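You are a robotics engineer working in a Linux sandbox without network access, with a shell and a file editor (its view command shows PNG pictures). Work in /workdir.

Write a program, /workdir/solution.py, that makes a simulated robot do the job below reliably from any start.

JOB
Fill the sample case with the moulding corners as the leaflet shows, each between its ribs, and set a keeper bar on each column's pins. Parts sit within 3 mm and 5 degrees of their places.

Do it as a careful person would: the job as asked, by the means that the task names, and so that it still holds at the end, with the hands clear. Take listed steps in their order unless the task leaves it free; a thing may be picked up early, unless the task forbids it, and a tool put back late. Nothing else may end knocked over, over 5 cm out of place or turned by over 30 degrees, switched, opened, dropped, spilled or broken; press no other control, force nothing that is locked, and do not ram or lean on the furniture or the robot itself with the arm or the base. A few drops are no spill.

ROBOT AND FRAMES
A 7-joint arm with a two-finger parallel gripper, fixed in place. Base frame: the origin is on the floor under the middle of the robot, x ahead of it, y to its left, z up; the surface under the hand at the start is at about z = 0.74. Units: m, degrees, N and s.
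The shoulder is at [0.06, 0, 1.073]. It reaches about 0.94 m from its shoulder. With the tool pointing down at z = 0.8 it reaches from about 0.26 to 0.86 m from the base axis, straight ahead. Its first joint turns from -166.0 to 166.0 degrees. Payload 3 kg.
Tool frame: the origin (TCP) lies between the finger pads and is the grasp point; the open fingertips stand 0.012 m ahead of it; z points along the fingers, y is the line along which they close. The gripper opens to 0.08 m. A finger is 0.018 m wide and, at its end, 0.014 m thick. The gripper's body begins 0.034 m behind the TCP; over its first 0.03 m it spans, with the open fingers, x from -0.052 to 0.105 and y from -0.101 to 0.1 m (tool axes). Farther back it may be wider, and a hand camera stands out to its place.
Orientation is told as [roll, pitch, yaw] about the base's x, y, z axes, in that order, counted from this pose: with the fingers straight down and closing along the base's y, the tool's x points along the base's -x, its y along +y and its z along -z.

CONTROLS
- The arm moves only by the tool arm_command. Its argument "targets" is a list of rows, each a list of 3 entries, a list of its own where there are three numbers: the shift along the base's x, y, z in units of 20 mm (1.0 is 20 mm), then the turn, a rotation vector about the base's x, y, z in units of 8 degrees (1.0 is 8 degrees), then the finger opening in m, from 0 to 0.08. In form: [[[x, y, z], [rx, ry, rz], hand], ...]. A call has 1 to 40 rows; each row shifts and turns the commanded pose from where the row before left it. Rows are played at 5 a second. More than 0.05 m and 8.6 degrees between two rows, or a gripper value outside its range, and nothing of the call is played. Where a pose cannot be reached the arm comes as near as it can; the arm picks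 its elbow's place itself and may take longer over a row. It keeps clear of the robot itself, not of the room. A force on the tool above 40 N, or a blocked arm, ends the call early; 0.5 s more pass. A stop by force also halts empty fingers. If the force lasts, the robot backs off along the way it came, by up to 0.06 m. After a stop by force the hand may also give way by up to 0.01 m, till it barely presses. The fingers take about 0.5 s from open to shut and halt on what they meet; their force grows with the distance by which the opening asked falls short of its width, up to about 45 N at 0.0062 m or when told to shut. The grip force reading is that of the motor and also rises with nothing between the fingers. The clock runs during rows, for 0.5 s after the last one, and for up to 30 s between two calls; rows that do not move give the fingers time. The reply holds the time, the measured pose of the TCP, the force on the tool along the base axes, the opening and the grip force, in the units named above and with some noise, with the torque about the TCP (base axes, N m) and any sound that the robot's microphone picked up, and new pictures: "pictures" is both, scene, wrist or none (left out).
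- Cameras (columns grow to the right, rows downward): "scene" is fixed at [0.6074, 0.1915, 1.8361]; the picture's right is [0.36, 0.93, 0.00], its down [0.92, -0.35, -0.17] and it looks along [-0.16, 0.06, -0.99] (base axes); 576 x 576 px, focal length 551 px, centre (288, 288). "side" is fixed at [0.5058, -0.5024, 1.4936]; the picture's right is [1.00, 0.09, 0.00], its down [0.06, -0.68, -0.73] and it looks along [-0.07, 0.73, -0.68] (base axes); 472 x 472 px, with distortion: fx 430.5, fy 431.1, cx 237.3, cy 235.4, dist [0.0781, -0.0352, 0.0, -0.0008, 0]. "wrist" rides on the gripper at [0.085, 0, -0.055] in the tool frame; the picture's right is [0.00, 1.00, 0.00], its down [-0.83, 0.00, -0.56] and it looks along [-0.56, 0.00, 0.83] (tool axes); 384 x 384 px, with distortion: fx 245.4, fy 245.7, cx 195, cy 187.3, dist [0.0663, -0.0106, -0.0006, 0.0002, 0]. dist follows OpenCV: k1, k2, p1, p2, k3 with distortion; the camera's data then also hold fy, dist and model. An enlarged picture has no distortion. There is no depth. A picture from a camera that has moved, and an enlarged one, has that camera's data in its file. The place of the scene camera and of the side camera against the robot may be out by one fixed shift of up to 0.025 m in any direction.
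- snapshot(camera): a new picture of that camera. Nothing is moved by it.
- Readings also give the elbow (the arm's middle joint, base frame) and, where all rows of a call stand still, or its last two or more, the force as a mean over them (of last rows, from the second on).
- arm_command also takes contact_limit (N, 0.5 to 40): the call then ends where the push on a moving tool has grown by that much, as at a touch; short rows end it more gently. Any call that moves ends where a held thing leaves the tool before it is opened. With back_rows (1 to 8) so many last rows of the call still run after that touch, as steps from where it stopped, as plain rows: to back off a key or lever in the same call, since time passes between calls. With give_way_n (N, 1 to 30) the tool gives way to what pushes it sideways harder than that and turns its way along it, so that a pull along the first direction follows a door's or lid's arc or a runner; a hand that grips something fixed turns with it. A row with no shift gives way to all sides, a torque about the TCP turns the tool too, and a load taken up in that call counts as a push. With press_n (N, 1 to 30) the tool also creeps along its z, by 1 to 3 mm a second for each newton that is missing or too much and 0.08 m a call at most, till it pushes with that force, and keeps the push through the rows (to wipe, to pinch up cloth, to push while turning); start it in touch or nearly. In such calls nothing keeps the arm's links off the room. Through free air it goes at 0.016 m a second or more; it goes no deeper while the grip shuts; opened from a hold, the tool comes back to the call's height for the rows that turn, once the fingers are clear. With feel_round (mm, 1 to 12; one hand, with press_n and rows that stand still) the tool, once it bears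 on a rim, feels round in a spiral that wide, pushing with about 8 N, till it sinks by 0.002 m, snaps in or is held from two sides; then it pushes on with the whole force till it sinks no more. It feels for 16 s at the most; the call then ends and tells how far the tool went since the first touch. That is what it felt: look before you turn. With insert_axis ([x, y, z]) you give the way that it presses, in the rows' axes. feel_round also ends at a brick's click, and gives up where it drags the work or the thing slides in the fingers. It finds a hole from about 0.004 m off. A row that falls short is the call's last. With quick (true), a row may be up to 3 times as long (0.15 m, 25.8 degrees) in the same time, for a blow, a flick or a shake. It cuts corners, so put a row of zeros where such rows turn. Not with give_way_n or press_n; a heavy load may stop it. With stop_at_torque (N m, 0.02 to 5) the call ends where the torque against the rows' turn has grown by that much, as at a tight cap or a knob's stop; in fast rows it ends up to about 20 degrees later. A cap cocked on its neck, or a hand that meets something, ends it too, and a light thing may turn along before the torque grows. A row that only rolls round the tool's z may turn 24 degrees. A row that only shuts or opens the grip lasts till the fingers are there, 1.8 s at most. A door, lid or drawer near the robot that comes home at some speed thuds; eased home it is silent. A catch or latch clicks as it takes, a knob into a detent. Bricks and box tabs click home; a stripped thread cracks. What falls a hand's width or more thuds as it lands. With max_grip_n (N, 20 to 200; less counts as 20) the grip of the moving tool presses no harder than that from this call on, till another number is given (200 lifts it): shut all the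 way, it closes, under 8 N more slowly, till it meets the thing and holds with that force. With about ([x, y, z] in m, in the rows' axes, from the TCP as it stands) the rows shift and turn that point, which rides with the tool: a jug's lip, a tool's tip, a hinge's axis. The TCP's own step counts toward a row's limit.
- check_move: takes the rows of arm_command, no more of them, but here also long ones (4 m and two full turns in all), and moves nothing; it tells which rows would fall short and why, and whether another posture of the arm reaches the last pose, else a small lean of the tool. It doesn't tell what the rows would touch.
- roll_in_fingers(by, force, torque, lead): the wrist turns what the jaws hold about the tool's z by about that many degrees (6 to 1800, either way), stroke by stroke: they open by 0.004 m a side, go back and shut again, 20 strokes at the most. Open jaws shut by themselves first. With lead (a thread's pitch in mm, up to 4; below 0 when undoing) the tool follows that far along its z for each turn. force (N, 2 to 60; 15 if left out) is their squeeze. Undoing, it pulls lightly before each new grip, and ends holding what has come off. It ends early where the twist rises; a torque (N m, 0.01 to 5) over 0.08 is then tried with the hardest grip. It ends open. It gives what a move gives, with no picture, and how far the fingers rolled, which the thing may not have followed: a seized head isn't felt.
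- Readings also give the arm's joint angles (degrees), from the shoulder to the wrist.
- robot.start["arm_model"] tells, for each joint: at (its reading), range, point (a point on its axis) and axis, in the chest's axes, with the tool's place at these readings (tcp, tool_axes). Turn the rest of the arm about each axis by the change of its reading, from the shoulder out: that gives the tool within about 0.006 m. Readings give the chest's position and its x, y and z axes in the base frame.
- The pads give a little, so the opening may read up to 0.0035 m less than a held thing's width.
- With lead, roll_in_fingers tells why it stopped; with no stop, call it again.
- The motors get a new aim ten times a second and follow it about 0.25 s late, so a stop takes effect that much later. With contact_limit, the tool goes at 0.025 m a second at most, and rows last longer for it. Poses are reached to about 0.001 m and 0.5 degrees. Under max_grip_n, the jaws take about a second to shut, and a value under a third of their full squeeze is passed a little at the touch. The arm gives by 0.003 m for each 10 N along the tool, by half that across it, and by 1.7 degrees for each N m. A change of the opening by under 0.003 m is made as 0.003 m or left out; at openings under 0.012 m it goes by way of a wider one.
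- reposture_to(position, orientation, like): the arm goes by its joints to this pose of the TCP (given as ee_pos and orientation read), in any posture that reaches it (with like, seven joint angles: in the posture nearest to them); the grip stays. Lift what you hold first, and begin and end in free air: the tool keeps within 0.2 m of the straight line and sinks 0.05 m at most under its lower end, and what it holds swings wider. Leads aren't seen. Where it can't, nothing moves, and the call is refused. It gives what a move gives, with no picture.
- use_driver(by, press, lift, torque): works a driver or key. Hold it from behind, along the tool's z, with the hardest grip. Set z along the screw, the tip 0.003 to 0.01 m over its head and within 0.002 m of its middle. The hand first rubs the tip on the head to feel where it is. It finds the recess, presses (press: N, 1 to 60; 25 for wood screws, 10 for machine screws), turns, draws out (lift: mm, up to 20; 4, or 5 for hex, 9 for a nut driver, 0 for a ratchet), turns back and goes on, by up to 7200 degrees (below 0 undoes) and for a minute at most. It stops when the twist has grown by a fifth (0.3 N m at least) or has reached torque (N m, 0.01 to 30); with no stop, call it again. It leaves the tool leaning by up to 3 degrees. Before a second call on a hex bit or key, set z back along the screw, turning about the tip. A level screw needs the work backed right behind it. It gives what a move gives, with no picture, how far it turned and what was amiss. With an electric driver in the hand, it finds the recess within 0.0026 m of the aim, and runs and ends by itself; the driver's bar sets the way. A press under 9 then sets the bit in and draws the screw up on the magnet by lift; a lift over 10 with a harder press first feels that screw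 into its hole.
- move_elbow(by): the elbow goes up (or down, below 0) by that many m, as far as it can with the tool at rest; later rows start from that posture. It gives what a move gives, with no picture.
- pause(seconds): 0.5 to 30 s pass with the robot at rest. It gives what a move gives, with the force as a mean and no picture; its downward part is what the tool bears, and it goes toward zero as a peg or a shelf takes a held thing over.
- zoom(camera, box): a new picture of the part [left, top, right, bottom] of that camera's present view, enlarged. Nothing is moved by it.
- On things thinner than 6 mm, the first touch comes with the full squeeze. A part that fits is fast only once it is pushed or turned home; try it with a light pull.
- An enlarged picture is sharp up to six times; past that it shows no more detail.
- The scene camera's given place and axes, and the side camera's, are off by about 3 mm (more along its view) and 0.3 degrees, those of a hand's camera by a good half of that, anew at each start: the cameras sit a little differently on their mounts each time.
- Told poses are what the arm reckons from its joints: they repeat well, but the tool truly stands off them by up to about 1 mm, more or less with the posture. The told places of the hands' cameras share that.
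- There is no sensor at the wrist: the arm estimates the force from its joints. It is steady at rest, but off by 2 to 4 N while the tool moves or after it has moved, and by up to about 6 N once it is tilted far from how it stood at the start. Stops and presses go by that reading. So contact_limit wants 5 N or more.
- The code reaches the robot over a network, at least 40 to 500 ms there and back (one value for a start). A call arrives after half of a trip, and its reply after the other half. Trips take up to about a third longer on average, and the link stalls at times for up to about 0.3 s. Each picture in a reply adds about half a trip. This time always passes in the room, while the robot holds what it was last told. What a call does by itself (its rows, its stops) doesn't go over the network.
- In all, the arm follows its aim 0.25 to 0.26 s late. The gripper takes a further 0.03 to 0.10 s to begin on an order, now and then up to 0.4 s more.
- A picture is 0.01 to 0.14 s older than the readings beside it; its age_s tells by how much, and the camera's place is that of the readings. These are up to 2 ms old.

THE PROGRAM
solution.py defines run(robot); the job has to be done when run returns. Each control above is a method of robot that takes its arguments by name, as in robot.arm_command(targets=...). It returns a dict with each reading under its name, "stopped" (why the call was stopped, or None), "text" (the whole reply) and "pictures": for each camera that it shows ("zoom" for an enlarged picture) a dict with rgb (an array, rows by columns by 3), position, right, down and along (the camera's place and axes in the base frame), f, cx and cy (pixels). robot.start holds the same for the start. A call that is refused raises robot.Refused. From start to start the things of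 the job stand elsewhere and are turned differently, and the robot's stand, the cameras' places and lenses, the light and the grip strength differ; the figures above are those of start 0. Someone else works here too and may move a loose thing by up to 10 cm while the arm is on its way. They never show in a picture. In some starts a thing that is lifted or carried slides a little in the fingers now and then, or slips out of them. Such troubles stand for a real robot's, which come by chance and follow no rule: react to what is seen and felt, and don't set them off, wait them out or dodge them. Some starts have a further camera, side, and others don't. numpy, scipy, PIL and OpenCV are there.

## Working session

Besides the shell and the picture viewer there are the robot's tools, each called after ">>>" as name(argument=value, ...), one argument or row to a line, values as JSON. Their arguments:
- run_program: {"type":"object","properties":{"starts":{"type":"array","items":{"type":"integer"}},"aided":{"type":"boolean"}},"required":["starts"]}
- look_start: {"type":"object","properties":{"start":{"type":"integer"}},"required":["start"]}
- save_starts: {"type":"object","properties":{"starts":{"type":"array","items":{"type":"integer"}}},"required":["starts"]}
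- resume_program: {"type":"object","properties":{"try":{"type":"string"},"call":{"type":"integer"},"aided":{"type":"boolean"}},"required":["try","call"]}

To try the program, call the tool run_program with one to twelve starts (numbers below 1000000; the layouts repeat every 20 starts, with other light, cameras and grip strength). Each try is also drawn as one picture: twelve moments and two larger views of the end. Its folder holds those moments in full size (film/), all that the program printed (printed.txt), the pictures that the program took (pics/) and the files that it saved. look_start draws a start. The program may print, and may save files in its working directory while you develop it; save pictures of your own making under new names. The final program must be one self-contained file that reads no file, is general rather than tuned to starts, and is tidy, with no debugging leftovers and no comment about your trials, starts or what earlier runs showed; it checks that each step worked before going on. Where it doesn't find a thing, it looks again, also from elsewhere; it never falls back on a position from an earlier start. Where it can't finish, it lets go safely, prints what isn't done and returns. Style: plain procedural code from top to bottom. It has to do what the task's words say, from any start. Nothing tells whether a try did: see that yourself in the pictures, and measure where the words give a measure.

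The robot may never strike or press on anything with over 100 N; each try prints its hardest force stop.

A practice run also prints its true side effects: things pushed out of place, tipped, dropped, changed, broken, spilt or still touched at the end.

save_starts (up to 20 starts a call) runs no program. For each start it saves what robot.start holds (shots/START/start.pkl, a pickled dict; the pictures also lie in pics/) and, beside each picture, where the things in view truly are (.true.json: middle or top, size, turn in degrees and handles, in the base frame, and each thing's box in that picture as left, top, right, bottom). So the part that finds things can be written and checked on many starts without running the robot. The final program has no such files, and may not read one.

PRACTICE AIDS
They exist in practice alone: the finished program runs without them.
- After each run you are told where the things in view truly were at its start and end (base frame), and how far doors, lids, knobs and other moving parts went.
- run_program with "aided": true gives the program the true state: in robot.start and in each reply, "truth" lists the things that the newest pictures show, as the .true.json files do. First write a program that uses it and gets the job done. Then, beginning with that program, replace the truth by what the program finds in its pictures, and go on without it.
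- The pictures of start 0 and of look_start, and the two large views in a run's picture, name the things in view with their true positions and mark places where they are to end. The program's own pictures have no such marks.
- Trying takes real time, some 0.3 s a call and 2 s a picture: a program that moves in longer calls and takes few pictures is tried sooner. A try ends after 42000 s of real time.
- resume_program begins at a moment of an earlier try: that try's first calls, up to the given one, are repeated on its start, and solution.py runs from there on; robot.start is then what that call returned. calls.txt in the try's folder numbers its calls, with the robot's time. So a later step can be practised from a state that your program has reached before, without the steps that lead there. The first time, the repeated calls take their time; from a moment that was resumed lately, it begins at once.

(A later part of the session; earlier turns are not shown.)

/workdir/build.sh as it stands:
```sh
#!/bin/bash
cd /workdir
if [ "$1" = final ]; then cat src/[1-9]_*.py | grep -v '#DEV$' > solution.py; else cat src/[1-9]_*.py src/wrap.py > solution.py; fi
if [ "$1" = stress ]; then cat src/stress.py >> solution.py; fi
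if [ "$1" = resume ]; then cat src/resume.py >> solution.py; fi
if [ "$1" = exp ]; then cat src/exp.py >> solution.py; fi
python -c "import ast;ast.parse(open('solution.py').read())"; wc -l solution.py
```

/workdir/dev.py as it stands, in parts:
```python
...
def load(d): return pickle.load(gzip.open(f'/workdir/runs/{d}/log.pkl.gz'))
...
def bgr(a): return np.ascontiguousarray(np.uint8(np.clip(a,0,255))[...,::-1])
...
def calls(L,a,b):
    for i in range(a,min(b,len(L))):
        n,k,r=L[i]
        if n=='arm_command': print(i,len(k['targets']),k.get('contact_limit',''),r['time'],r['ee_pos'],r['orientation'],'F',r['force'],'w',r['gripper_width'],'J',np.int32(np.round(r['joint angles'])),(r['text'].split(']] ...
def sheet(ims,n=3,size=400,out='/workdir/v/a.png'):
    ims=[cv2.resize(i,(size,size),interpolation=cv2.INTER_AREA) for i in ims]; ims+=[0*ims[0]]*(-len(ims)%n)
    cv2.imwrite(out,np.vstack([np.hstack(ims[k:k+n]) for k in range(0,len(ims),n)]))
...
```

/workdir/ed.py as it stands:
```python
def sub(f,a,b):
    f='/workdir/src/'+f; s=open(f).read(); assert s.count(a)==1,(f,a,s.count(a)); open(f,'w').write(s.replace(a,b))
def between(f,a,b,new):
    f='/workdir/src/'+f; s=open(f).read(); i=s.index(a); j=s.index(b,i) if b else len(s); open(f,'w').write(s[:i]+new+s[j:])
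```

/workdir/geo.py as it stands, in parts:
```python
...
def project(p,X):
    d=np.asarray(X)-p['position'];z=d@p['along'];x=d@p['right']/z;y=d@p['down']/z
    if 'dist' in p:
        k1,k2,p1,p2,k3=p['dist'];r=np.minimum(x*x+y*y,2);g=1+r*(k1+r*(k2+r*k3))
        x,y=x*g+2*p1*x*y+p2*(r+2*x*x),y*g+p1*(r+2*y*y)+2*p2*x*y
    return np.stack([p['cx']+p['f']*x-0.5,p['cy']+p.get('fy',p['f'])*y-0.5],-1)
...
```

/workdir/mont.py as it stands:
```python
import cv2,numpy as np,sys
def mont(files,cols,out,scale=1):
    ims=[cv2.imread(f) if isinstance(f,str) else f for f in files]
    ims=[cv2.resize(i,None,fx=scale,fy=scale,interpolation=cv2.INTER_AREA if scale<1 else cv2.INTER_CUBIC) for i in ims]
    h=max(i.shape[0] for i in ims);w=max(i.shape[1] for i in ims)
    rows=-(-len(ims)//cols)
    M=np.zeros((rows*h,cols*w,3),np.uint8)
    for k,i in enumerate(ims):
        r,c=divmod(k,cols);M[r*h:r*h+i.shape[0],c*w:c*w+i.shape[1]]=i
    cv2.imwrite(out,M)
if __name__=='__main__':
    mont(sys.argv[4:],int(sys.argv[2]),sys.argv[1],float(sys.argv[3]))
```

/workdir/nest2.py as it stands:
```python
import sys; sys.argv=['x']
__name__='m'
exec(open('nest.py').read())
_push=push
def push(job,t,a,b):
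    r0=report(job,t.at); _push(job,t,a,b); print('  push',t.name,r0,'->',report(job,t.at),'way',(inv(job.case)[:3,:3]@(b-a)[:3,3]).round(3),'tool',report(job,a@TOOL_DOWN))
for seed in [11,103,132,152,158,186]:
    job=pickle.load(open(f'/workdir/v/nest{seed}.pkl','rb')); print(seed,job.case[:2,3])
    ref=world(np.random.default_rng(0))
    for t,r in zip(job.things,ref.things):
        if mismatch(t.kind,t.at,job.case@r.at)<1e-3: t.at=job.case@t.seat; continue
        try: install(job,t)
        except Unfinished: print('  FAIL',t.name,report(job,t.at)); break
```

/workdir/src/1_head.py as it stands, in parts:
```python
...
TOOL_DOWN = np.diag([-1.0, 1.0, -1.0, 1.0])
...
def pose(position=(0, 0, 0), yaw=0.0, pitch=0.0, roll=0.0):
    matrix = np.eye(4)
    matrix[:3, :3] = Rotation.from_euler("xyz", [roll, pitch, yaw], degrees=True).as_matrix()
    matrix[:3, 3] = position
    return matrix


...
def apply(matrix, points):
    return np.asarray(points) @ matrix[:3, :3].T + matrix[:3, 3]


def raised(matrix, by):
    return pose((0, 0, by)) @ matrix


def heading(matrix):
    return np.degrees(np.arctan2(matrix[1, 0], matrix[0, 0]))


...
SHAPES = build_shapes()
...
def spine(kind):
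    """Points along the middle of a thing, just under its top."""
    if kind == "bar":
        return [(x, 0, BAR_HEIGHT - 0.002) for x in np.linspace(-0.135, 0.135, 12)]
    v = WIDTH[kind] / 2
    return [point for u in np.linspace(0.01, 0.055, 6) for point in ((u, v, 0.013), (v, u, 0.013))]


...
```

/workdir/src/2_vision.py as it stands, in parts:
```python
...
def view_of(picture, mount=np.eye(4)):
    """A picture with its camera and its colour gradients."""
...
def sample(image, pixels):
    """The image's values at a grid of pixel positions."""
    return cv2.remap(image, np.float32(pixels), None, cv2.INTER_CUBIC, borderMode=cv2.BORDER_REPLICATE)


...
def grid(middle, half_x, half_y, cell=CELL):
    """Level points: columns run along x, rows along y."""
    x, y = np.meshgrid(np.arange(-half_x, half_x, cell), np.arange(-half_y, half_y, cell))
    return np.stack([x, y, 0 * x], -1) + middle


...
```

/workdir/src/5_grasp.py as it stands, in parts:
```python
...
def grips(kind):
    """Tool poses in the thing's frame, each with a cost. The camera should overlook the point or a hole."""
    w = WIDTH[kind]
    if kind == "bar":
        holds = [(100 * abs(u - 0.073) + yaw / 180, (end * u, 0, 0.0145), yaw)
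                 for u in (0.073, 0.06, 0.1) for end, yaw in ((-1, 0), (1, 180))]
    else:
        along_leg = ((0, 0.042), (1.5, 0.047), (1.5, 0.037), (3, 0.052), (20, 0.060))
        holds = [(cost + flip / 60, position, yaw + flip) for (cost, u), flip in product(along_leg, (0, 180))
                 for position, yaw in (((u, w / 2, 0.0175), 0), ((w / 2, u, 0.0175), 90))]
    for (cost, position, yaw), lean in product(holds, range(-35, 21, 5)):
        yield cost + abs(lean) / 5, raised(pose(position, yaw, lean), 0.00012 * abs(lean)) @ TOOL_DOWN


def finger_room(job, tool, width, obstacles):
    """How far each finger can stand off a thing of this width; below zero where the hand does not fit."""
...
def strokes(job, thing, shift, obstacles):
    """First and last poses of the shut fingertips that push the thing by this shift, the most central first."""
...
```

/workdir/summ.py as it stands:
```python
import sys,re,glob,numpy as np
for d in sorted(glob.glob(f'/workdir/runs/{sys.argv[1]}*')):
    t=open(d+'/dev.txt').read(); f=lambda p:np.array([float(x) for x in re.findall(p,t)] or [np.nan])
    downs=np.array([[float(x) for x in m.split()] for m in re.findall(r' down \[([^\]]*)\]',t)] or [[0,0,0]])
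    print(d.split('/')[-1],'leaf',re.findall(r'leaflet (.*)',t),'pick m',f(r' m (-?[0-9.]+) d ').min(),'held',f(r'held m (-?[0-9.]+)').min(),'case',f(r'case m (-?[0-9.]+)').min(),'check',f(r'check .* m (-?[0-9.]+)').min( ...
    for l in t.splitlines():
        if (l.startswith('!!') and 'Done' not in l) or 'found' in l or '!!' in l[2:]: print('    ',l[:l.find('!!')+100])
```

>>> run_program(
  starts=[2],
  aided=true,
)

```text
start 2: the program ran to its end; ended at 560 s after 225 calls; force stops 0; side effects: none; picture: runs/026_start2/film.png
truly, at the start (base frame, m): flat black corner sample middle [0.161, 0.476, 0.76], turned -45.0 degrees; flat white corner sample middle [0.418, 0.102, 0.76], turned 135.0 degrees; flat gold corner sample middle [0.217, 0.533, 0.76], turned -45.0 degrees; flat red corner sample middle [0.476, 0.161, 0.76], turned -45.0 degrees; flat brown corner sample middle [0.199, 0.663, 0.76], turned -45.0 degrees; keeper bar middle [0.053, 0.636, 0.757], turned -45.0 degrees; round red corner sample middle [0.606, 0.142, 0.76], turned 135.0 degrees; round brown corner sample middle [0.103, 0.418, 0.76], turned -45.0 degrees; round black corner sample middle [0.588, 0.273, 0.76], turned -45.0 degrees; round gold corner sample middle [0.085, 0.549, 0.76], turned -45.0 degrees; round white corner sample middle [0.493, 0.029, 0.76], turned 135.0 degrees; keeper bar middle [0.626, 0.063, 0.757], turned -45.0 degrees; stepped white corner sample middle [0.141, 0.605, 0.76], turned -45.0 degrees; stepped gold corner sample middle [0.548, 0.084, 0.76], turned -45.0 degrees; stepped brown corner sample middle [0.272, 0.587, 0.76], turned -45.0 degrees; stepped black corner sample middle [0.03, 0.494, 0.76], turned 135.0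 degrees
truly, at the end (base frame, m): flat black corner sample middle [0.175, 0.49, 0.76], turned -44.0 degrees; flat white corner sample middle [0.448, 0.133, 0.76], turned -45.0 degrees; flat gold corner sample middle [0.217, 0.533, 0.76], turned -45.0 degrees; flat red corner sample middle [0.476, 0.161, 0.76], turned -45.0 degrees; flat brown corner sample middle [0.2, 0.663, 0.76], turned -45.0 degrees; keeper bar middle [0.053, 0.636, 0.757], turned -45.0 degrees; round red corner sample middle [0.146, 0.46, 0.76], turned -45.0 degrees; round brown corner sample middle [0.378, 0.378, 0.77], turned -45.0 degrees; round black corner sample middle [0.588, 0.274, 0.76], turned -46.0 degrees; round gold corner sample middle [0.085, 0.549, 0.76], turned -45.0 degrees; round white corner sample middle [0.493, 0.029, 0.76], turned 135.0 degrees; keeper bar middle [0.626, 0.063, 0.757], turned -45.0 degrees; stepped white corner sample middle [0.481, 0.34, 0.77], turned -45.0 degrees; stepped gold corner sample middle [0.548, 0.084, 0.76], turned -45.0 degrees; stepped brown corner sample middle [0.287, 0.605, 0.76], turned -41.0 degrees; stepped black corner sample middle [0.03, 0.494, 0.76], turned 135.0 degrees
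flat black corner: it cannot be made out in the fingers
stepped gold corner: it slipped out of the fingers
Stopped: experiment. Not in place: flat black corner, flat white corner, flat gold corner, flat red corner, flat brown corner, round red corner, round black corner, round gold corner, round white corner, stepped gold corner, stepped brown corner, stepped black corner, stepped red corner, keeper bar for the flat column, keeper bar for the round column, keeper bar for the stepped column.
```

```bash
cd /workdir && cut -c1-220 runs/026_start2/dev.txt
```

```text
calibrated [0.71 0.55 0.6  0.59 0.59] [-0.0004  0.0022 -0.002 ] [0.3446 0.3455 0.7621] 45.05
leaflet 1.6 True
survey [0.57, 0.82, 0.82, 0.86, 0.79, 0.79, 0.63, 0.73, 0.75, 0.83, 0.63, 0.53, 0.63, 0.57, 0.58, 0.83, 0.77, 0.66]
   found [-10.1 223.4  -9.3] yaw 135.5 tilt 1.4 0.68 0.61
!! pushing flat black corner [-10.1 223.4  -9.3] yaw 135.5 tilt 1.4 [-69.  221.    6.2] yaw -0.0 tilt 0.1 [-29.  220.9   6.1] yaw -0.0 tilt 0.1
   found [ 11.3 226.4 -10.5] yaw 141.6 tilt 1.2 0.7 0.57
      14 [0.1393, 0.4525, 0.8425] [0.0, -0.1, 45.1] F [-1.0, -1.1, 1.9] None
      40 [0.1415, 0.4545, 0.7703] [0.0, -0.1, 45.2] F [-0.8, -0.6, -0.9] None
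      20 [0.1668, 0.4796, 0.7705] [0.0, -0.1, 45.2] F [-2.7, -1.3, -0.5] None
      7 [0.1669, 0.4796, 0.8438] [0.0, -0.1, 45.2] F [-0.3, -0.8, -1.2] None
   moved [15.8 14.8 -0.6] of [28.3 28.3  0. ] 6.2
   found [  14.4 -328.4   -9.9] yaw -45.1 tilt 0.8 0.78 0.93
!! pushing round red corner [  14.4 -328.4   -9.9] yaw -45.1 tilt 0.8 [  -5.7 -315.1    7.1] yaw 45.0 tilt 0.1 [  34.3 -315.1    7.1] yaw 45.0 tilt 0.1
   found [  30.4 -337.8   -9.9] yaw -45.1 tilt 0.2 0.78 0.93
      7 [0.5631, 0.1192, 0.8428] [-0.3, 0.0, 89.9] F [-0.3, -1.0, 0.5] None
      40 [0.5676, 0.123, 0.7687] [-0.2, 0.1, 90.0] F [-0.9, -1.6, -0.3] None
      19 [0.5914, 0.1463, 0.7685] [-0.2, 0.1, 90.0] F [-1.8, -1.6, -0.6] None
      7 [0.5905, 0.1467, 0.8421] [-0.3, 0.0, 90.0] F [-2.1, -1.7, -1.9] None
   moved [17.9  4.7 -0.4] of [28.3 28.3  0. ] 0.7
   found [ 70.2 328.4  -9.5] yaw 134.9 tilt 0.1 0.65 0.87
!! pushing stepped white corner [ 70.2 328.4  -9.5] yaw 134.9 tilt 0.1 [  1.5 329.1   7.5] yaw -0.0 tilt 0.1 [ 41.5 329.1   7.4] yaw -0.0 tilt 0.1
   found [ 92.8 325.5  -9.8] yaw 130.6 tilt 0.3 0.65 0.89
      14 [0.1121, 0.5788, 0.8428] [0.1, 0.1, 45.3] F [-1.3, 0.4, -0.5] None
      40 [0.1155, 0.5827, 0.7692] [0.1, 0.1, 45.3] F [-0.3, -1.1, 0.6] None
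      19 [0.1389, 0.6061, 0.7688] [0.1, 0.1, 45.3] F [-1.4, -1.9, 0.0] None
      7 [0.1393, 0.6062, 0.8418] [0.1, 0.1, 45.3] F [-1.7, 0.1, -0.8] None
   moved [15.9 16.1 -0.4] of [28.3 28.3  0. ] 4.3
   found [ 150.2 -223.2  -12.3] yaw 134.9 tilt 1.0 0.65 0.81
!! pushing round black corner [ 150.2 -223.2  -12.3] yaw 134.9 tilt 1.0 [  69.1 -194.6    4.7] yaw 45.0 tilt 0.1 [ 103.8 -214.6    4.7] yaw 45.0 tilt 0.1
   found [ 151.2 -223.3  -12. ] yaw 134.3 tilt 1.0 0.65 0.82
      7 [0.5316, 0.2571, 0.8417] [-0.2, -0.2, 90.1] F [0.1, -0.7, -1.0] None
      40 [0.535, 0.2575, 0.7656] [-0.1, -0.2, 90.2] F [-2.1, -1.1, 0.2] None
      20 [0.5691, 0.2671, 0.7653] [-0.1, -0.2, 90.2] F [-2.2, -0.6, 0.2] None
      7 [0.5687, 0.2676, 0.8414] [-0.1, -0.2, 90.2] F [0.1, 0.0, -2.1] None
   moved [0.4 0.9 0.3] of [38.6 10.4  0. ] 0.6
   found [150.1 223.1 -10. ] yaw 135.0 tilt 0.4 0.74 0.81
!! pushing stepped brown corner [150.1 223.1 -10. ] yaw 135.0 tilt 0.4 [ 81.4 222.5   6.9] yaw -0.0 tilt 0.1 [121.4 222.5   6.8] yaw -0.0 tilt 0.1
   found [173.6 227.2 -10. ] yaw 139.4 tilt 0.6 0.72 0.84
      14 [0.2446, 0.5611, 0.8423] [-0.2, 0.1, 44.8] F [0.2, -0.8, -0.1] None
      40 [0.2486, 0.5641, 0.7681] [-0.2, 0.2, 44.9] F [-1.0, -1.6, 0.5] None
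      19 [0.2719, 0.5877, 0.7681] [-0.2, 0.1, 44.9] F [-1.0, 0.4, -0.4] None
      7 [0.272, 0.5879, 0.8418] [-0.2, 0.1, 44.9] F [-0.7, -0.4, 0.8] None
   moved [15.9 17.4  0.2] of [28.3 28.3  0. ] 4.5
   found [   0.2 -397.2  -10.5] yaw -0.0 tilt 8.7 0.85 0.85
no push keeper bar for the round column
!! share flat black corner [ 11.4 226.2 -10.5] yaw 141.3 tilt 1.3 0.63 0.21
flat black corner [ 11.4 226.2 -10.5] yaw 141.3 tilt 1.3 share 0.21 m 0.63 d 0.4 grip [ 7. 60. 18.] -90.0 5.0 0.02
   w 13.2 h 16 held m 0.22 [-1.9  0.1  0.4] [ 0.6  0.  -0.6]
!! flat black corner: it cannot be made out in the fingers
   found [ 10.4 223.7  -9.3] yaw 136.2 tilt 1.6 0.66 0.53
round red corner [  30.3 -337.4  -10.1] yaw -44.9 tilt 0.3 share 0.92 m 0.81 d 0.6 grip [ 9. 60. 18.] 90.0 0.0 0.036
   w 17.2 h 17 held m 0.83 [-0.   0.3 -0.2] [0.1 0.2 0.4]
   w 17.1 h 14 held m 0.78 [0.7 0.3 0.2] [-0.6 -2.1 -0. ]
   case m 0.56 [-0.4  0.5 -0.5] [-0.  -0.  -0.1] steer 0.2 down [-0.4  0.1  0.8] [-0.3 -0.1 -0. ]
   check round red corner m 0.75 off 270.6 [266.1 -48.  -10.4] [-0. -0.  0.]
!! unwound [48.4, -11.1, 2.4, 149.0, 0.6, 42.0, 5.1]
   found [-29.7 222.5  -8.3] yaw 134.7 tilt 2.0 0.75 0.85
stepped white corner [ 92.8 325.   -9.7] yaw 130.5 tilt 0.2 share 0.78 m 0.73 d 0.6 grip [60. 11. 18.] 0.0 0.0 0.04
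   w 21.0 h 17 held m 0.71 [-0.4  0.3  0.1] [ 0.1  0.2 -0.2]
   w 21.0 h 16 held m 0.62 [-0.3  0.   0.2] [ 0.2  0.2 -0.2]
   w 21.0 h 15 held m 0.64 [-0.3  0.   0.2] [ 0.3  0.3 -0.2]
   case m 0.51 [ 0.1  0.3 -0.4] [-0.  0. -0.] steer 0.7 down [-0.1  0.5  1.1] [-0.1  0.1 -0.1]
   check stepped white corner m 0.53 off 1.1 [ 0.2  0.9 -0.2] [ 0.1 -0.1 -0.3]
flat white corner [-145.9 -223.8  -10.4] yaw -45.0 tilt 0.3 share 0.91 m 0.81 d 1.2 grip [60.  7. 18.] 0.0 0.0 0.032
   w 13.2 h 15 held m 0.78 [ 0.2 -0.1  0. ] [-0.  -0.1 -0.1]
   w 13.2 h 13 held m 0.80 [ 1.2  0.2 -1.1] [ 0.3 -4.3  0. ]
   case m 0.57 [-0.   0.5 -0.4] [-0.  0.  0.] steer 0.8 down [-0.1  0.1  0.5] [ 0.2 -0.2  0.3]
   check flat white corner m 0.84 off 347.5 [-139.4  317.8  -10.3] [0.  0.  0.3]
   found [ -49.5 -222.6   -9.1] yaw 135.6 tilt 2.3 0.81 0.91
round brown corner [-90.2 223.4 -10. ] yaw 135.0 tilt 0.2 share 0.40 m 0.75 d 0.7 grip [60.  9. 18.] 0.0 0.0 0.036
   w 17.0 h 16 held m 0.74 [-0.  -0.3  0.2] [-0.  -0.   0.1]
   w 17.0 h 16 held m 0.72 [ 0.1 -0.1  0.4] [-0.  -0.1  0.1]
   w 17.0 h 16 held m 0.66 [ 0.2 -0.3  0.5] [-0.1 -0.1  0.2]
   case m 0.57 [ 0.   0.4 -0.4] [-0.  0.  0.] steer 0.6 down [-0.3 -0.1  0.1] [ 0.2 -0.1  0.1]
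   check round brown corner m 0.48 off 0.4 [ 0.1  0.  -0.3] [-0.   0.1  0. ]
stepped gold corner [ -10.4 -328.9  -10.1] yaw 135.0 tilt 0.6 share 0.85 m 0.54 d 1.6 grip [60. 11. 18.] 0.0 5.0 0.04
!! # 218 stopped in row 5: the held thing left the tool; the commanded pose is now the measured one
!! stepped gold corner: it slipped out of the fingers
   found [ -10.9 -328.6   -9.9] yaw 135.1 tilt 0.2 0.63 0.92
!! Stopped: experiment. Not in place: flat black corner, flat white corner, flat gold corner, flat red corner, flat brown corner, round red corner, round black corner, round gold corner, round white corner, stepped gold 
```

```bash
cd /workdir && python - <<'EOF'
from ed import *
between('5_grasp.py','def strokes','def choose_push','''def strokes(job, thing, shift, obstacles):
    """First and last poses of the shut fingertips that push the thing by this shift, the most central first."""
    body, line = apply(thing.at, SHAPES[thing.kind].points), apply(thing.at, spine(thing.kind))
    line[:, 2] = body[:, 2].min() + 0.005
    way = shift / norm(shift)
    across = np.cross(way, (0, 0, 1))
    for point in sorted(line, key=lambda point: abs((point - body.mean(0)) @ across)):
        ahead, aside = (body - point) @ way, abs((body - point) @ across)
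        steps = np.linspace(ahead[aside < 0.018].min() - 0.02, ahead[aside < 0.008].min() - 0.01 + norm(shift), 6)
        for lean, yaw in product((0, -10, -20), (0, 45, -45, 90)):
            tips = raised(pose(point, heading(job.case) + yaw, lean), 0.00012 * abs(lean)) @ TOOL_DOWN
            tools = [pose(step * way) @ tips @ pose((0, 0, -0.012)) for step in steps]
            if all(finger_room(job, tool, 0, obstacles) > 0.002 for tool in tools):
                yield tools[0], tools[-1]


''')
EOF
export OMP_NUM_THREADS=1 OPENBLAS_NUM_THREADS=1; (timeout 560 python nest.py 0 100 > v/n1.txt 2>&1 &  timeout 560 python nest.py 100 200 > v/n2.txt 2>&1; wait); cat v/n1.txt v/n2.txt; ./build.sh stress
```

```text
bad 1 [11] extra 14
bad 1 [123] extra 7
1255 solution.py
```

```bash
cd /workdir && sed -i 's/for seed in \[11,103,132,152,158,186\]/for seed in [123]/' nest2.py && OMP_NUM_THREADS=1 python nest2.py
```

```text
123 [0.415 0.274]
  FAIL stepped brown [240.4 239.7 -10. ] yaw 110.9 tilt 0.0
```

>>> run_program(
  starts=[22,37],
  aided=true,
)

```text
start 22: the program ran to its end; ended at 2025 s after 861 calls; force stops 0; side effects: none; picture: runs/027_start22/film.png
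truly, at the start (base frame, m): flat black corner sample middle [0.161, 0.476, 0.76], turned -45.0 degrees; flat white corner sample middle [0.418, 0.102, 0.76], turned 135.0 degrees; flat gold corner sample middle [0.217, 0.533, 0.76], turned -45.0 degrees; flat red corner sample middle [0.476, 0.161, 0.76], turned -45.0 degrees; flat brown corner sample middle [0.2, 0.663, 0.76], turned -45.0 degrees; keeper bar middle [0.053, 0.636, 0.757], turned -45.0 degrees; round red corner sample middle [0.606, 0.142, 0.76], turned 135.0 degrees; round brown corner sample middle [0.103, 0.418, 0.76], turned -45.0 degrees; round black corner sample middle [0.588, 0.273, 0.76], turned -45.0 degrees; round gold corner sample middle [0.085, 0.549, 0.76], turned -45.0 degrees; round white corner sample middle [0.493, 0.029, 0.76], turned 135.0 degrees; keeper bar middle [0.626, 0.063, 0.757], turned -45.0 degrees; stepped white corner sample middle [0.141, 0.605, 0.76], turned -45.0 degrees; stepped gold corner sample middle [0.548, 0.084, 0.76], turned -45.0 degrees; stepped brown corner sample middle [0.272, 0.587, 0.76], turned -45.0 degrees; stepped black corner sample middle [0.03, 0.494, 0.76], turned 135.0 degrees
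truly, at the end (base frame, m): flat black corner sample middle [0.343, 0.483, 0.77], turned -45.0 degrees; flat white corner sample middle [0.309, 0.449, 0.77], turned -46.0 degrees; flat gold corner sample middle [0.274, 0.416, 0.77], turned -45.0 degrees; flat red corner sample middle [0.241, 0.382, 0.77], turned -45.0 degrees; flat brown corner sample middle [0.207, 0.348, 0.77], turned -45.0 degrees; keeper bar middle [0.274, 0.414, 0.785], turned -45.0 degrees; round red corner sample middle [0.412, 0.413, 0.77], turned -45.0 degrees; round brown corner sample middle [0.378, 0.378, 0.77], turned -45.0 degrees; round black corner sample middle [0.344, 0.344, 0.77], turned -45.0 degrees; round gold corner sample middle [0.31, 0.309, 0.77], turned -46.0 degrees; round white corner sample middle [0.276, 0.276, 0.77], turned -45.0 degrees; keeper bar middle [0.345, 0.344, 0.785], turned -45.0 degrees; stepped white corner sample middle [0.482, 0.34, 0.77], turned -45.0 degrees; stepped gold corner sample middle [0.448, 0.307, 0.77], turned -45.0 degrees; stepped brown corner sample middle [0.414, 0.273, 0.77], turned -45.0 degrees; stepped black corner sample middle [0.38, 0.238, 0.77], turned -45.0 degrees
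flat black corner: it does not go down into its place
stepped red corner: the jaws closed to 0 mm
Done: the 15 corners and the 3 keeper bars are in place.

start 37: the program ran to its end; ended at 1923 s after 905 calls; force stops 0; side effects: none; picture: runs/027_start37/film.png
truly, at the start (base frame, m): flat black corner sample middle [0.6, 0.173, 0.76], turned -90.0 degrees; flat white corner sample middle [0.518, -0.273, 0.76], turned 90.0 degrees; flat gold corner sample middle [0.68, 0.173, 0.76], turned -90.0 degrees; flat red corner sample middle [0.6, -0.273, 0.76], turned -90.0 degrees; flat brown corner sample middle [0.76, 0.278, 0.76], turned -90.0 degrees; keeper bar middle [0.637, 0.362, 0.757], turned -90.0 degrees; round red corner sample middle [0.679, -0.378, 0.76], turned 90.0 degrees; round brown corner sample middle [0.519, 0.173, 0.76], turned -90.0 degrees; round black corner sample middle [0.759, -0.273, 0.76], turned -90.0 degrees; round gold corner sample middle [0.599, 0.278, 0.76], turned -90.0 degrees; round white corner sample middle [0.519, -0.378, 0.76], turned 90.0 degrees; keeper bar middle [0.637, -0.448, 0.757], turned -90.0 degrees; stepped white corner sample middle [0.677, 0.278, 0.76], turned -90.0 degrees; stepped gold corner sample middle [0.597, -0.378, 0.76], turned -90.0 degrees; stepped brown corner sample middle [0.757, 0.173, 0.76], turned -90.0 degrees; stepped black corner sample middle [0.521, 0.278, 0.76], turned 90.0 degrees
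truly, at the end (base frame, m): flat black corner sample middle [0.734, 0.05, 0.77], turned -90.0 degrees; flat white corner sample middle [0.686, 0.049, 0.77], turned -90.0 degrees; flat gold corner sample middle [0.638, 0.049, 0.77], turned -90.0 degrees; flat red corner sample middle [0.59, 0.049, 0.77], turned -90.0 degrees; flat brown corner sample middle [0.541, 0.049, 0.77], turned -90.0 degrees; keeper bar middle [0.637, 0.05, 0.785], turned -90.0 degrees; round red corner sample middle [0.732, -0.05, 0.77], turned -91.0 degrees; round brown corner sample middle [0.684, -0.05, 0.77], turned -91.0 degrees; round black corner sample middle [0.637, -0.05, 0.77], turned -89.0 degrees; round gold corner sample middle [0.589, -0.05, 0.77], turned -90.0 degrees; round white corner sample middle [0.54, -0.05, 0.77], turned -90.0 degrees; keeper bar middle [0.637, -0.05, 0.785], turned -90.0 degrees; stepped white corner sample middle [0.731, -0.15, 0.77], turned -90.0 degrees; stepped gold corner sample middle [0.683, -0.15, 0.77], turned -90.0 degrees; stepped brown corner sample middle [0.636, -0.15, 0.77], turned -90.0 degrees; stepped black corner sample middle [0.588, -0.15, 0.77], turned -90.0 degrees
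flat red corner: the fingers met something on the way down
keeper bar for the stepped column: the fingers met something on the way down
keeper bar for the stepped column: it has slid too far in the fingers
Done: the 15 corners and the 3 keeper bars are in place.
```

```bash
cd /workdir && python summ.py 027 | grep -v -E "unwound|left the tool" | cut -c1-170
```

```text
027_start22 leaf ['0.66 True'] pick m 0.41 held 0.51 case 0.0 check 0.37 off 429.6 steer 0.6 descents 26 blocked 4 
     !! DROP flat black corner [-14.6 197.1  45.9] yaw -45.1 tilt 0.0 call 37
     !! flat black corner: it slipped out of the fingers
        found [ -4.1 178.9 -10.2] yaw 124.6 tilt 26.0 0.66 0.72
     !! flat black corner: it does not go down into its place
        found [ 10.7 223.4  -8.8] yaw 135.3 tilt 1.4 0.7 0.56
     !! DROP flat white corner [-18.2   1.3  49.8] yaw -45.1 tilt 0.0 call 112
     !! flat white corner: it slipped out of the fingers
        found [  9.  -44.   -0.2] yaw 132.5 tilt 10.6 0.7 0.84
     !! DROP flat gold corner [ -7.  214.6  52.9] yaw -45.1 tilt 0.0 call 148
     !! flat gold corner: it slipped out of the fingers
        found [ 20.5 194.7 -10.4] yaw 130.8 tilt 18.0 0.81 0.93
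     !! DROP flat red corner [-54.8 -79.4  52.8] yaw -45.1 tilt 0.0 call 183
     !! flat red corner: it slipped out of the fingers
        found [ -23.4 -124.1    7.6] yaw 123.3 tilt 7.0 0.76 0.93
     !! DROP flat brown corner [-101.7  124.3   52.6] yaw -45.1 tilt 0.0 call 219
     !! flat brown corner: it slipped out of the fingers
        found [-66.2 107.4  10.7] yaw 138.6 tilt 11.0 0.58 0.48
     !! DROP round red corner [  14.4 -311.2   45.6] yaw -45.1 tilt 0.0 call 255
     !! round red corner: it slipped out of the fingers
        found [ -15.4 -320.7   -9.9] yaw -17.8 tilt 0.4 0.73 0.94
     !! DROP round brown corner [25.5 81.5 54.1] yaw -45.1 tilt 0.0 call 291
     !! round brown corner: it slipped out of the fingers
        found [55.  69.7 16.3] yaw 132.8 tilt 0.5 0.57 0.39
     !! DROP round black corner [  54.5 -107.1   54.2] yaw -45.1 tilt 0.0 call 326
     !! round black corner: it slipped out of the fingers
        found [  95.1 -140.3    7.6] yaw 135.8 tilt 3.5 0.5 0.74
     !! DROP round gold corner [-49.  321.8  44.4] yaw -45.1 tilt 0.0 call 361
     !! round gold corner: it slipped out of the fingers
        found [-11.4 318.9 -10.2] yaw 135.4 tilt 0.3 0.75 0.9
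     !! DROP round white corner [-103.4    3.    54.9] yaw -45.1 tilt 0.0 call 397
     !! round white corner: it slipped out of the fingers
        found [-67.4 -38.1  18.3] yaw 136.9 tilt 17.8 0.76 0.92
     !! DROP stepped white corner [51.1 34.4 54.3] yaw -45.1 tilt 0.0 call 439
     !! stepped white corner: it slipped out of the fingers
        found [80.9 22.  16.3] yaw 134.5 tilt 2.2 0.53 0.85
     !! DROP stepped gold corner [ 24.6 -92.8  49.8] yaw -45.1 tilt 0.0 call 475
     !! stepped gold corner: it slipped out of the fingers
        found [  43.8 -127.6    6.6] yaw 135.8 tilt 3.0 0.65 0.91
     !! DROP stepped black corner [-56.8 -59.7  55.9] yaw -45.1 tilt 0.0 call 510
     !! stepped black corner: it slipped out of the fingers
        found [-19.5 -59.2   7.6] yaw 146.4 tilt 11.3 0.58 0.8
     !! stepped red corner: the jaws closed to 0 mm
        found [ -26.1 -212.7  -10. ] yaw 131.4 tilt 0.5 0.69 0.85
     !! DROP stepped red corner [-106.1 -171.6   54.3] yaw -45.1 tilt 0.0 call 560
     !! stepped red corner: it slipped out of the fingers
        found [ -68.7 -184.3   -9.7] yaw 125.2 tilt 29.1 0.67 0.86
        found [150.3 222.9  -9.9] yaw 135.0 tilt 0.3 0.81 0.82
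        found [ 10.8 223.2  -9.9] yaw 134.5 tilt 0.2 0.81 0.87
        found [-49.5 328.7  -9.7] yaw 134.9 tilt 0.4 0.7 0.86
     !! DROP stepped brown corner [112.  244.2  45.3] yaw -45.1 tilt 0.0 call 652
     !! stepped brown corner: it slipped out of the fingers
        found [149.8 223.   -9.8] yaw 135.5 tilt 0.2 0.81 0.81
     !! DROP keeper bar for the flat column [-72.9 392.7  42.7] yaw -45.1 tilt 0.0 call 746
     !! keeper bar for the flat column: it slipped out of the fingers
        found [  0.8 409.9 -10.4] yaw -0.1 tilt 5.5 0.82 0.85
     !! DROP keeper bar for the round column [ -73.7 -357.4   42.6] yaw -45.1 tilt 0.0 call 781
     !! keeper bar for the round column: it slipped out of the fingers
        found [  -0.1 -376.6   -9.6] yaw -0.2 tilt 4.8 0.85 0.87
     !! DROP keeper bar for the stepped column [ -74.1 -357.5   42.6] yaw -45.1 tilt 0.0 call 817
     !! keeper bar for the stepped column: it slipped out of the fingers
        found [  -0.5 -373.9   -9.9] yaw 0.2 tilt 4.9 0.85 0.88
027_start37 leaf ['1.58 True'] pick m 0.38 held 0.34 case 0.0 check 0.43 off 433.7 steer 1.1 descents 22 blocked 0 
     !! share round brown corner [-89.7 223.4  -9.8] yaw 135.1 tilt 0.1 0.63 0.2
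     !! DROP flat black corner [ 72.9 135.4  45.7] yaw -0.1 tilt 0.0 call 37
     !! flat black corner: it slipped out of the fingers
        found [ 94.8 119.    8.4] yaw 132.4 tilt 4.1 0.5 0.73
     !! DROP flat white corner [27.8 98.  49. ] yaw -0.1 tilt 0.0 call 74
     !! flat white corner: it slipped out of the fingers
        found [62.1 53.3 -0.3] yaw 124.8 tilt 9.9 0.72 0.89
     !! DROP flat gold corner [ -6.4 144.8  52.4] yaw -0.1 tilt 0.0 call 110
     !! flat gold corner: it slipped out of the fingers
        found [ 30.  155.7  15.9] yaw 142.8 tilt 24.2 0.81 0.92
     !! # 137 stopped in row 5: the force on the tool changed by as much as was asked; the commanded pose
     !! flat red corner: the fingers met something on the way down
        found [ -60.4 -211.9   -9.8] yaw 135.6 tilt 1.2 0.9 0.93
     !! DROP flat red corner [-52.6 121.3  53. ] yaw -0.1 tilt 0.0 call 156
     !! flat red corner: it slipped out of the fingers
        found [-36.2  84.9   6.9] yaw 143.5 tilt 7.1 0.79 0.94
     !! DROP flat brown corner [ -6.7 224.6  46. ] yaw -0.1 tilt 0.0 call 189
     !! flat brown corner: it slipped out of the fingers
        found [ 34.7 206.5  -9.5] yaw 135.0 tilt 0.4 0.78 0.7
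     !! DROP round red corner [ -74.3 -209.9   45.5] yaw -0.1 tilt 0.0 call 224
     !! round red corner: it slipped out of the fingers
        found [ -58.8 -264.1  -10.1] yaw 83.1 tilt 0.6 0.79 0.93
     !! DROP round brown corner [ 12.5 137.2  54.7] yaw -0.1 tilt 0.0 call 259
     !! round brown corner: it slipped out of the fingers
        found [ 41.9 136.3  18.7] yaw 134.8 tilt 14.1 0.6 0.51
     !! DROP round black corner [  79.6 -158.9   54.5] yaw -0.1 tilt 0.0 call 297
     !! round black corner: it slipped out of the fingers
        found [ 116.9 -192.3  -10.3] yaw 139.9 tilt 19.2 0.58 0.88
     !! DROP round gold corner [-57.   92.5  54.1] yaw -0.1 tilt 0.0 call 335
     !! round gold corner: it slipped out of the fingers
        found [-25.7  78.5  17.3] yaw 134.3 tilt 2.8 0.68 0.83
     !! DROP round white corner [-105.5  -91.1   54.7] yaw -0.1 tilt 0.0 call 370
     !! round white corner: it slipped out of the fingers
        found [ -70.9 -130.7    8. ] yaw 137.4 tilt 2.4 0.72 0.84
     !! DROP stepped white corner [75.1 -1.3 54.5] yaw -0.1 tilt 0.0 call 406
     !! stepped white corner: it slipped out of the fingers
        found [102.4 -17.5  19.2] yaw 123.6 tilt 5.0 0.6 0.67
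     !! DROP stepped gold corner [ 37.6 -78.4  47.5] yaw -0.1 tilt 0.0 call 442
     !! stepped gold corner: it slipped out of the fingers
        found [  60.4 -113.1    5.9] yaw 136.5 tilt 2.6 0.69 0.9
     !! DROP stepped black corner [-56.9  61.2  54.8] yaw -0.1 tilt 0.0 call 478
     !! stepped black corner: it slipped out of the fingers
        found [-27.   48.6  15.8] yaw 135.2 tilt 2.1 0.52 0.67
     !! DROP stepped red corner [-105.4 -169.1   63.7] yaw -0.1 tilt 0.0 call 513
     !! stepped red corner: it slipped out of the fingers
        found [ -69.5 -190.   -10. ] yaw 140.4 tilt 19.8 0.73 0.88
     !! # 523 stopped in row 8: the force on the tool changed by as much as was asked; the commanded pose
        found [150.3 222.9  -9.9] yaw 135.0 tilt 0.4 0.81 0.81
        found [-90.  223.4 -10.3] yaw 134.9 tilt 0.7 0.79 0.86
        found [-89.8 327.8 -10.3] yaw 134.9 tilt 0.5 0.68 0.76
     !! DROP stepped brown corner [-9.8 18.8 54.2] yaw -0.1 tilt 0.0 call 605
     !! stepped brown corner: it slipped out of the fingers
        found [17.2 10.1 17.5] yaw 133.7 tilt 3.9 0.61 0.66
        found [17.2 10.  17.7] yaw 133.6 tilt 3.8 0.64 0.67
     !! DROP keeper bar for the flat column [-72.8 325.2  42.8] yaw -0.1 tilt 0.0 call 701
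     !! keeper bar for the flat column: it slipped out of the fingers
        found [  0.7 343.2 -10.5] yaw 0.0 tilt 2.4 0.85 0.85
     !! DROP keeper bar for the round column [ -72.9 -398.3   43.1] yaw -0.1 tilt 0.0 call 735
     !! keeper bar for the round column: it slipped out of the fingers
        found [  -0.  -398.3  -10.3] yaw 0.1 tilt 0.1 0.88 0.88
     !! DROP keeper bar for the stepped column [ -72.9 -146.6   64.3] yaw -0.1 tilt 0.0 call 778
     !! keeper bar for the stepped column: it slipped out of the fingers
        found [   0.7 -180.8  -10.4] yaw 0.4 tilt 1.5 0.88 0.86
     !! pushing keeper bar for the stepped column [   0.7 -180.8  -10.4] yaw 0.4 tilt 1.5 [-171.1 -172.1 
     !! # 789 stopped in row 3: the force on the tool changed by as much as was asked; the commanded pose
        found [   0.5 -179.3   -9.9] yaw 0.5 tilt 9.8 0.85 0.86
        found [   0.8 -179.5  -10. ] yaw 0.5 tilt 9.4 0.85 0.86
     !! # 810 stopped in row 4: the force on the tool changed by as much as was asked; the commanded pose
     !! keeper bar for the stepped column: the fingers met something on the way down
        found [   0.6 -179.2  -10.3] yaw 0.5 tilt 9.8 0.85 0.86
     !! pushing keeper bar for the stepped column [   0.8 -180.4  -11.1] yaw 0.4 tilt 0.3 [-171.1 -171.6 
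     !! # 833 stopped in row 40: the force on the tool changed by as much as was asked; the commanded pos
        found [   0.6 -181.6  -10.1] yaw 0.5 tilt 2.8 0.87 0.86
        found [   0.6 -179.3   -9.8] yaw 0.5 tilt 9.9 0.85 0.86
     !! # 854 stopped in row 8: the force on the tool changed by as much as was asked; the commanded pose
     !! keeper bar for the stepped column: it has slid too far in the fingers
        found [  11.4 -223.5   -9.7] yaw 0.0 tilt 3.1 0.86 0.87
```

```bash
cd /workdir; sed -n 4,26p runs/027_start22/dev.txt | cut -c1-200; echo; grep -A32 "DROP keeper bar for the stepped" runs/027_start37/dev.txt | cut -c1-220; python - <<'EOF'
from dev import *
L=load('027_start37'); calls(L,786,791); calls(L,831,835); calls(L,852,856)
EOF
ls runs/027_start37/pics | grep png | tail -50 | tr '\n' ' '
```

```text
flat black corner [ -9.5 222.9  -9.8] yaw 135.2 tilt 0.1 share 0.54 m 0.73 d 0.6 grip [42.  7. 18.] 0.0 0.0 0.032
   w 13.2 h 16 held m 0.66 [ 0. -0. -0.] [-0.  -0.2 -0.1]
   w 13.2 h 16 held m 0.60 [-0.2  0.2 -0.1] [ 0.  -0.4 -0.1]
!! DROP flat black corner [-14.6 197.1  45.9] yaw -45.1 tilt 0.0 call 37
!! flat black corner: it slipped out of the fingers
   found [ -4.1 178.9 -10.2] yaw 124.6 tilt 26.0 0.66 0.72
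flat black corner [ -4.  178.9 -10.3] yaw 124.2 tilt 25.7 share 0.56 m 0.56 d 0.7 grip [42.  7. 18.] 0.0 13.0 0.032
   w 13.4 h 24 held m 0.65 [-2.4  0.4 -2.1] [ 1.2  8.5 -0.8]
   w 13.4 h 20 held m 0.70 [-2.7  0.6 -2.2] [ 1.2  8.5 -0.8]
   w 13.4 h 16 held m 0.51 [-2.7  0.6 -2.3] [ 1.1  8.4 -0.8]
   case m 0.66 [-0.3  0.3 -0.5] [-0.  0.  0.] steer 0.4 down [ 0.2 -0.5  3.9] [-0.2  0.1  0.1]
   w 13.4 h 16 held m 0.51 [-2.5  0.6 -2.2] [ 1.1  8.3 -0.8]
   case m 0.67 [-0.6  0.4 -0.3] [-0.  0.  0.] steer 0.3 down [-0.1 -0.3  3.6] [-0. -0. -0.]
   w 13.4 h 16 held m 0.54 [-2.5  0.5 -2.4] [ 1.   8.3 -0.7]
   case m 0.66 [-0.4  0.4 -0.4] [-0.  0.  0.] steer 0.4 down [0.1 0.1 3.8] [ 0.1 -0.1 -0.1]
   w 13.4 h 16 held m 0.65 [-1.9  0.5 -3.3] [ 1.2  7.7 -0.4]
   case m 0.66 [-0.6  0.4 -0.3] [-0.  0.  0.] steer 0.4 down [-0.2  0.1  4.6] [-0.  -0.1 -0. ]
!! flat black corner: it does not go down into its place
   found [ 10.7 223.4  -8.8] yaw 135.3 tilt 1.4 0.7 0.56
flat black corner [ 10.6 223.1  -9. ] yaw 135.2 tilt 1.2 share 0.54 m 0.74 d 0.4 grip [42.  7. 18.] 0.0 0.0 0.032
   w 13.2 h 14 held m 0.73 [0.7 0.1 1.2] [-0.6 -1.4 -0.1]
   w 13.2 h 17 held m 0.68 [0.6 0.2 1.2] [-0.7 -1.4 -0.2]
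   w 13.2 h 16 held m 0.59 [ 0.5 -0.1  1. ] [-0.7 -1.4 -0.3]

!! DROP keeper bar for the stepped column [ -72.9 -146.6   64.3] yaw -0.1 tilt 0.0 call 778
!! keeper bar for the stepped column: it slipped out of the fingers
   found [   0.7 -180.8  -10.4] yaw 0.4 tilt 1.5 0.88 0.86
!! pushing keeper bar for the stepped column [   0.7 -180.8  -10.4] yaw 0.4 tilt 1.5 [-171.1 -172.1    6. ] yaw 90.0 tilt 0.0 [-132.5 -182.5    6. ] yaw 90.0 tilt 0.0
!! # 789 stopped in row 3: the force on the tool changed by as much as was asked; the commanded pose now lies on the row's line, as far along as the tool got
   found [   0.5 -179.3   -9.9] yaw 0.5 tilt 9.8 0.85 0.86
   found [   0.8 -179.5  -10. ] yaw 0.5 tilt 9.4 0.85 0.86
keeper bar for the stepped column [   1.  -179.5  -10.7] yaw 0.5 tilt 9.4 share 0.76 m 0.83 d 1.2 grip [-73.   0.  14.] 0.0 0.0 0.017
!! # 810 stopped in row 4: the force on the tool changed by as much as was asked; the commanded pose now lies on the row's line, as far along as the tool got
!! keeper bar for the stepped column: the fingers met something on the way down
   found [   0.6 -179.2  -10.3] yaw 0.5 tilt 9.8 0.85 0.86
!! pushing keeper bar for the stepped column [   0.8 -180.4  -11.1] yaw 0.4 tilt 0.3 [-171.1 -171.6    5.7] yaw 90.0 tilt 0.0 [-132.4 -182.     5.7] yaw 90.0 tilt 0.0
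!! # 833 stopped in row 40: the force on the tool changed by as much as was asked; the commanded pose now lies on the row's line, as far along as the tool got
   found [   0.6 -181.6  -10.1] yaw 0.5 tilt 2.8 0.87 0.86
   found [   0.6 -179.3   -9.8] yaw 0.5 tilt 9.9 0.85 0.86
keeper bar for the stepped column [   0.8 -179.4  -10.5] yaw 0.5 tilt 9.9 share 0.77 m 0.85 d 1.1 grip [-60.   0.  14.] 0.0 0.0 0.017
!! # 854 stopped in row 8: the force on the tool changed by as much as was asked; the commanded pose now lies on the row's line, as far along as the tool got
   w 11.9 h 16 held m 0.87 [12.   0.   0.8] [-0.   0.4 -0.1]
!! keeper bar for the stepped column: it has slid too far in the fingers
   found [  11.4 -223.5   -9.7] yaw 0.0 tilt 3.1 0.86 0.87
keeper bar for the stepped column [  11.6 -223.5  -10.4] yaw 0.1 tilt 3.1 share 0.81 m 0.87 d 1.0 grip [-60.   0.  14.] 0.0 0.0 0.031
   w 12.2 h 16 held m 0.88 [ 0.2 -0.2  0. ] [-0.  0.  0.]
   w 12.2 h 17 held m 0.88 [ 0.3 -0.2  0. ] [ 0.   0.1 -0. ]
   w 12.2 h 39 held m 0.73 [ 0.2 -0.  -0.1] [ 0.   0.1 -0.1]
   case m 0.51 [ 0.   0.1 -0.1] [ 0.  0. -0.] steer 0.6 down [-0.1  0.4 -0.9] [-0.1 -0.   0.2]
   check keeper bar for the stepped column m 0.74 off 0.8 [ 0.   0.6 -0.2] [0.  0.  0.1]
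   check keeper bar for the flat column m 0.71 off 0.8 [ 0.3 -0.3 -0.4] [0.1 0.1 0.1]
   check keeper bar for the round column m 0.69 off 0.8 [ 0.1  0.4 -0.3] [ 0.1 -0.   0.1]
   check keeper bar for the stepped column m 0.68 off 0.9 [ 0.1  0.5 -0.3] [-0.   0.   0.1]
   check flat black corner m 0.50 off 0.7 [-0.2  0.1 -0.4] [ 0.2  0.3 -0.2]
   check flat white corner m 0.58 off 1.4 [-0.9  0.7 -0.2] [-0.   0.2  0.1]
   check flat gold corner m 0.70 off 0.8 [-0.3  0.1 -0.5] [ 0.2 -0.2  0.4]
   check flat red corner m 0.69 off 1.1 [-0.4  0.8 -0.5] [-0.  -0.2  0.1]
787 19  1706.0 [0.4663, -0.2208, 0.8432] [-0.2, 0.1, 90.2] F [3.4, -1.1, -0.3] w 0.0 J [ -43   12   14  145   -6   24 -114] 
788 40 8 1714.6 [0.4691, -0.2223, 0.7673] [-0.1, 0.1, 90.1] F [2.7, 0.7, 0.5] w 0.0 J [ -39   25    8  142  -14   14 -109] 
789 19 8 1715.8 [0.47, -0.2222, 0.7677] [-0.1, 0.1, 90.1] F [1.1, -0.8, -0.1] w 0.0 J [ -39   25    8  142  -14   14 -109] stopped in row 3: the force on the tool changed by as much as was asked; the commanded pose now lies on the row's line, as far along as the tool got
790 7  1717.8 [0.4697, -0.2222, 0.8421] [-0.1, 0.1, 90.1] F [2.4, 0.1, -2.6] w 0.0 J [ -43   12   14  144   -7   24 -114] 
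832 15  1791.6 [0.4678, -0.2208, 0.8418] [0.2, -0.2, 90.1] F [0.0, 0.4, 0.2] w 0.0 J [ -44   12   15  144   -7   24 -114] 
833 40 8 1800.5 [0.4703, -0.2214, 0.7686] [0.2, -0.2, 90.0] F [-0.6, -0.1, 0.3] w 0.0 J [ -40   25    9  141  -14   15 -108] stopped in row 40: the force on the tool changed by as much as was asked; the commanded pose now lies on the row's line, as far along as the tool got
834 7  1802.5 [0.47, -0.2212, 0.8418] [0.2, -0.2, 90.0] F [3.0, 0.2, -1.5] w 0.0 J [ -44   12   15  144   -7   25 -113] 
853 14 8 1838.6 [0.5786, -0.2324, 0.7803] [9.6, 0.1, 0.5] F [2.2, -0.8, 0.4] w 0.017 J [-33  34   7 118   8  33 -34] 
854 8 8 1840.9 [0.5787, -0.2325, 0.7684] [10.1, -0.1, 0.5] F [0.2, -0.1, 0.3] w 0.017 J [-33  35   8 118   9  32 -35] stopped in row 8: the force on the tool changed by as much as was asked; the commanded pose now lies on the row's line, as far along as the tool got
855 2 8 1841.9 [0.5787, -0.2325, 0.7684] [9.9, -0.2, 0.5] F [1.2, -0.6, 3.3] w 0.017 J [-33  35   8 118   9  32 -35] 
842_wrist.png 844_wrist.png 846_wrist.png 848_wrist.png 854_wrist.png 856_wrist.png 858_wrist.png 860_wrist.png 862_wrist.png 864_wrist.png 866_wrist.png 869_wrist.png 871_wrist.png 876_wrist.png 878_wrist.png 880_wrist.png 882_wrist.png 884_wrist.png 886_wrist.png 888_wrist.png 890_wrist.png 892_wrist.png 894_wrist.png 899_wrist.png 901_wrist.png 903_wrist.png 905_wrist.png 907_wrist.png 909_wrist.png 911_wrist.png 913_wrist.png 916_wrist.png 922_wrist.png 928_wrist.png 930_wrist.png 932_wrist.png 934_wrist.png 936_wrist.png 942_wrist.png 944_wrist.png 946_wrist.png 952_wrist.png 954_wrist.png 956_wrist.png 958_wrist.png 960_wrist.png 962_wrist.png 964_wrist.png 966_wrist.png 968_wrist.png 
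```

```bash
cd /workdir && head -1 runs/027_start37/dev.txt && python - <<'EOF'
from dev import *
import json
fs=sorted(glob.glob('runs/027_start37/pics/*_wrist.json'))
case=pose((.637,-.05,.762))
ims=[]
for cx,cy in ((.15,.15),(.15,-.15),(-.15,.15),(-.15,-.15)):
    best=[]
    for f in fs:
        j=json.load(open(f)); p=np.array(j['position'])-apply(case,(cx,cy,0)); a=np.array(j['along'])
        if -p@a/norm(p)>.88: best.append((norm(p[:2]-(0,np.sign(cy)*.02))/p[2]+norm(p),f))
    for _,f in sorted(best)[:1]:
        j=json.load(open(f)); j['rgb']=cv2.imread(f[:-4]+'png')[...,::-1]; v=view_of(j)
        g=grid((cx,cy,0.0),.05,.05,.0002); im=bgr(sample(v.rgb,project(v,apply(case,g))))
        for k in range(0,500,50): im[k,::6]=(255,255,0); im[::6,k]=(255,255,0)
        cv2.putText(im,f'x0={cx-.05:.2f} y0={cy-.05:.2f} cam {np.round(np.array(j["position"])-case[:3,3],3)}',(4,16),0,.5,(0,0,255),1); ims.append(im)
sheet(ims,2,500)
EOF
```

```text
calibrated [0.71 0.56 0.62 0.6  0.61] [-0.0009  0.0006 -0.0013] [ 0.6371 -0.0494  0.7626] 0.12
```

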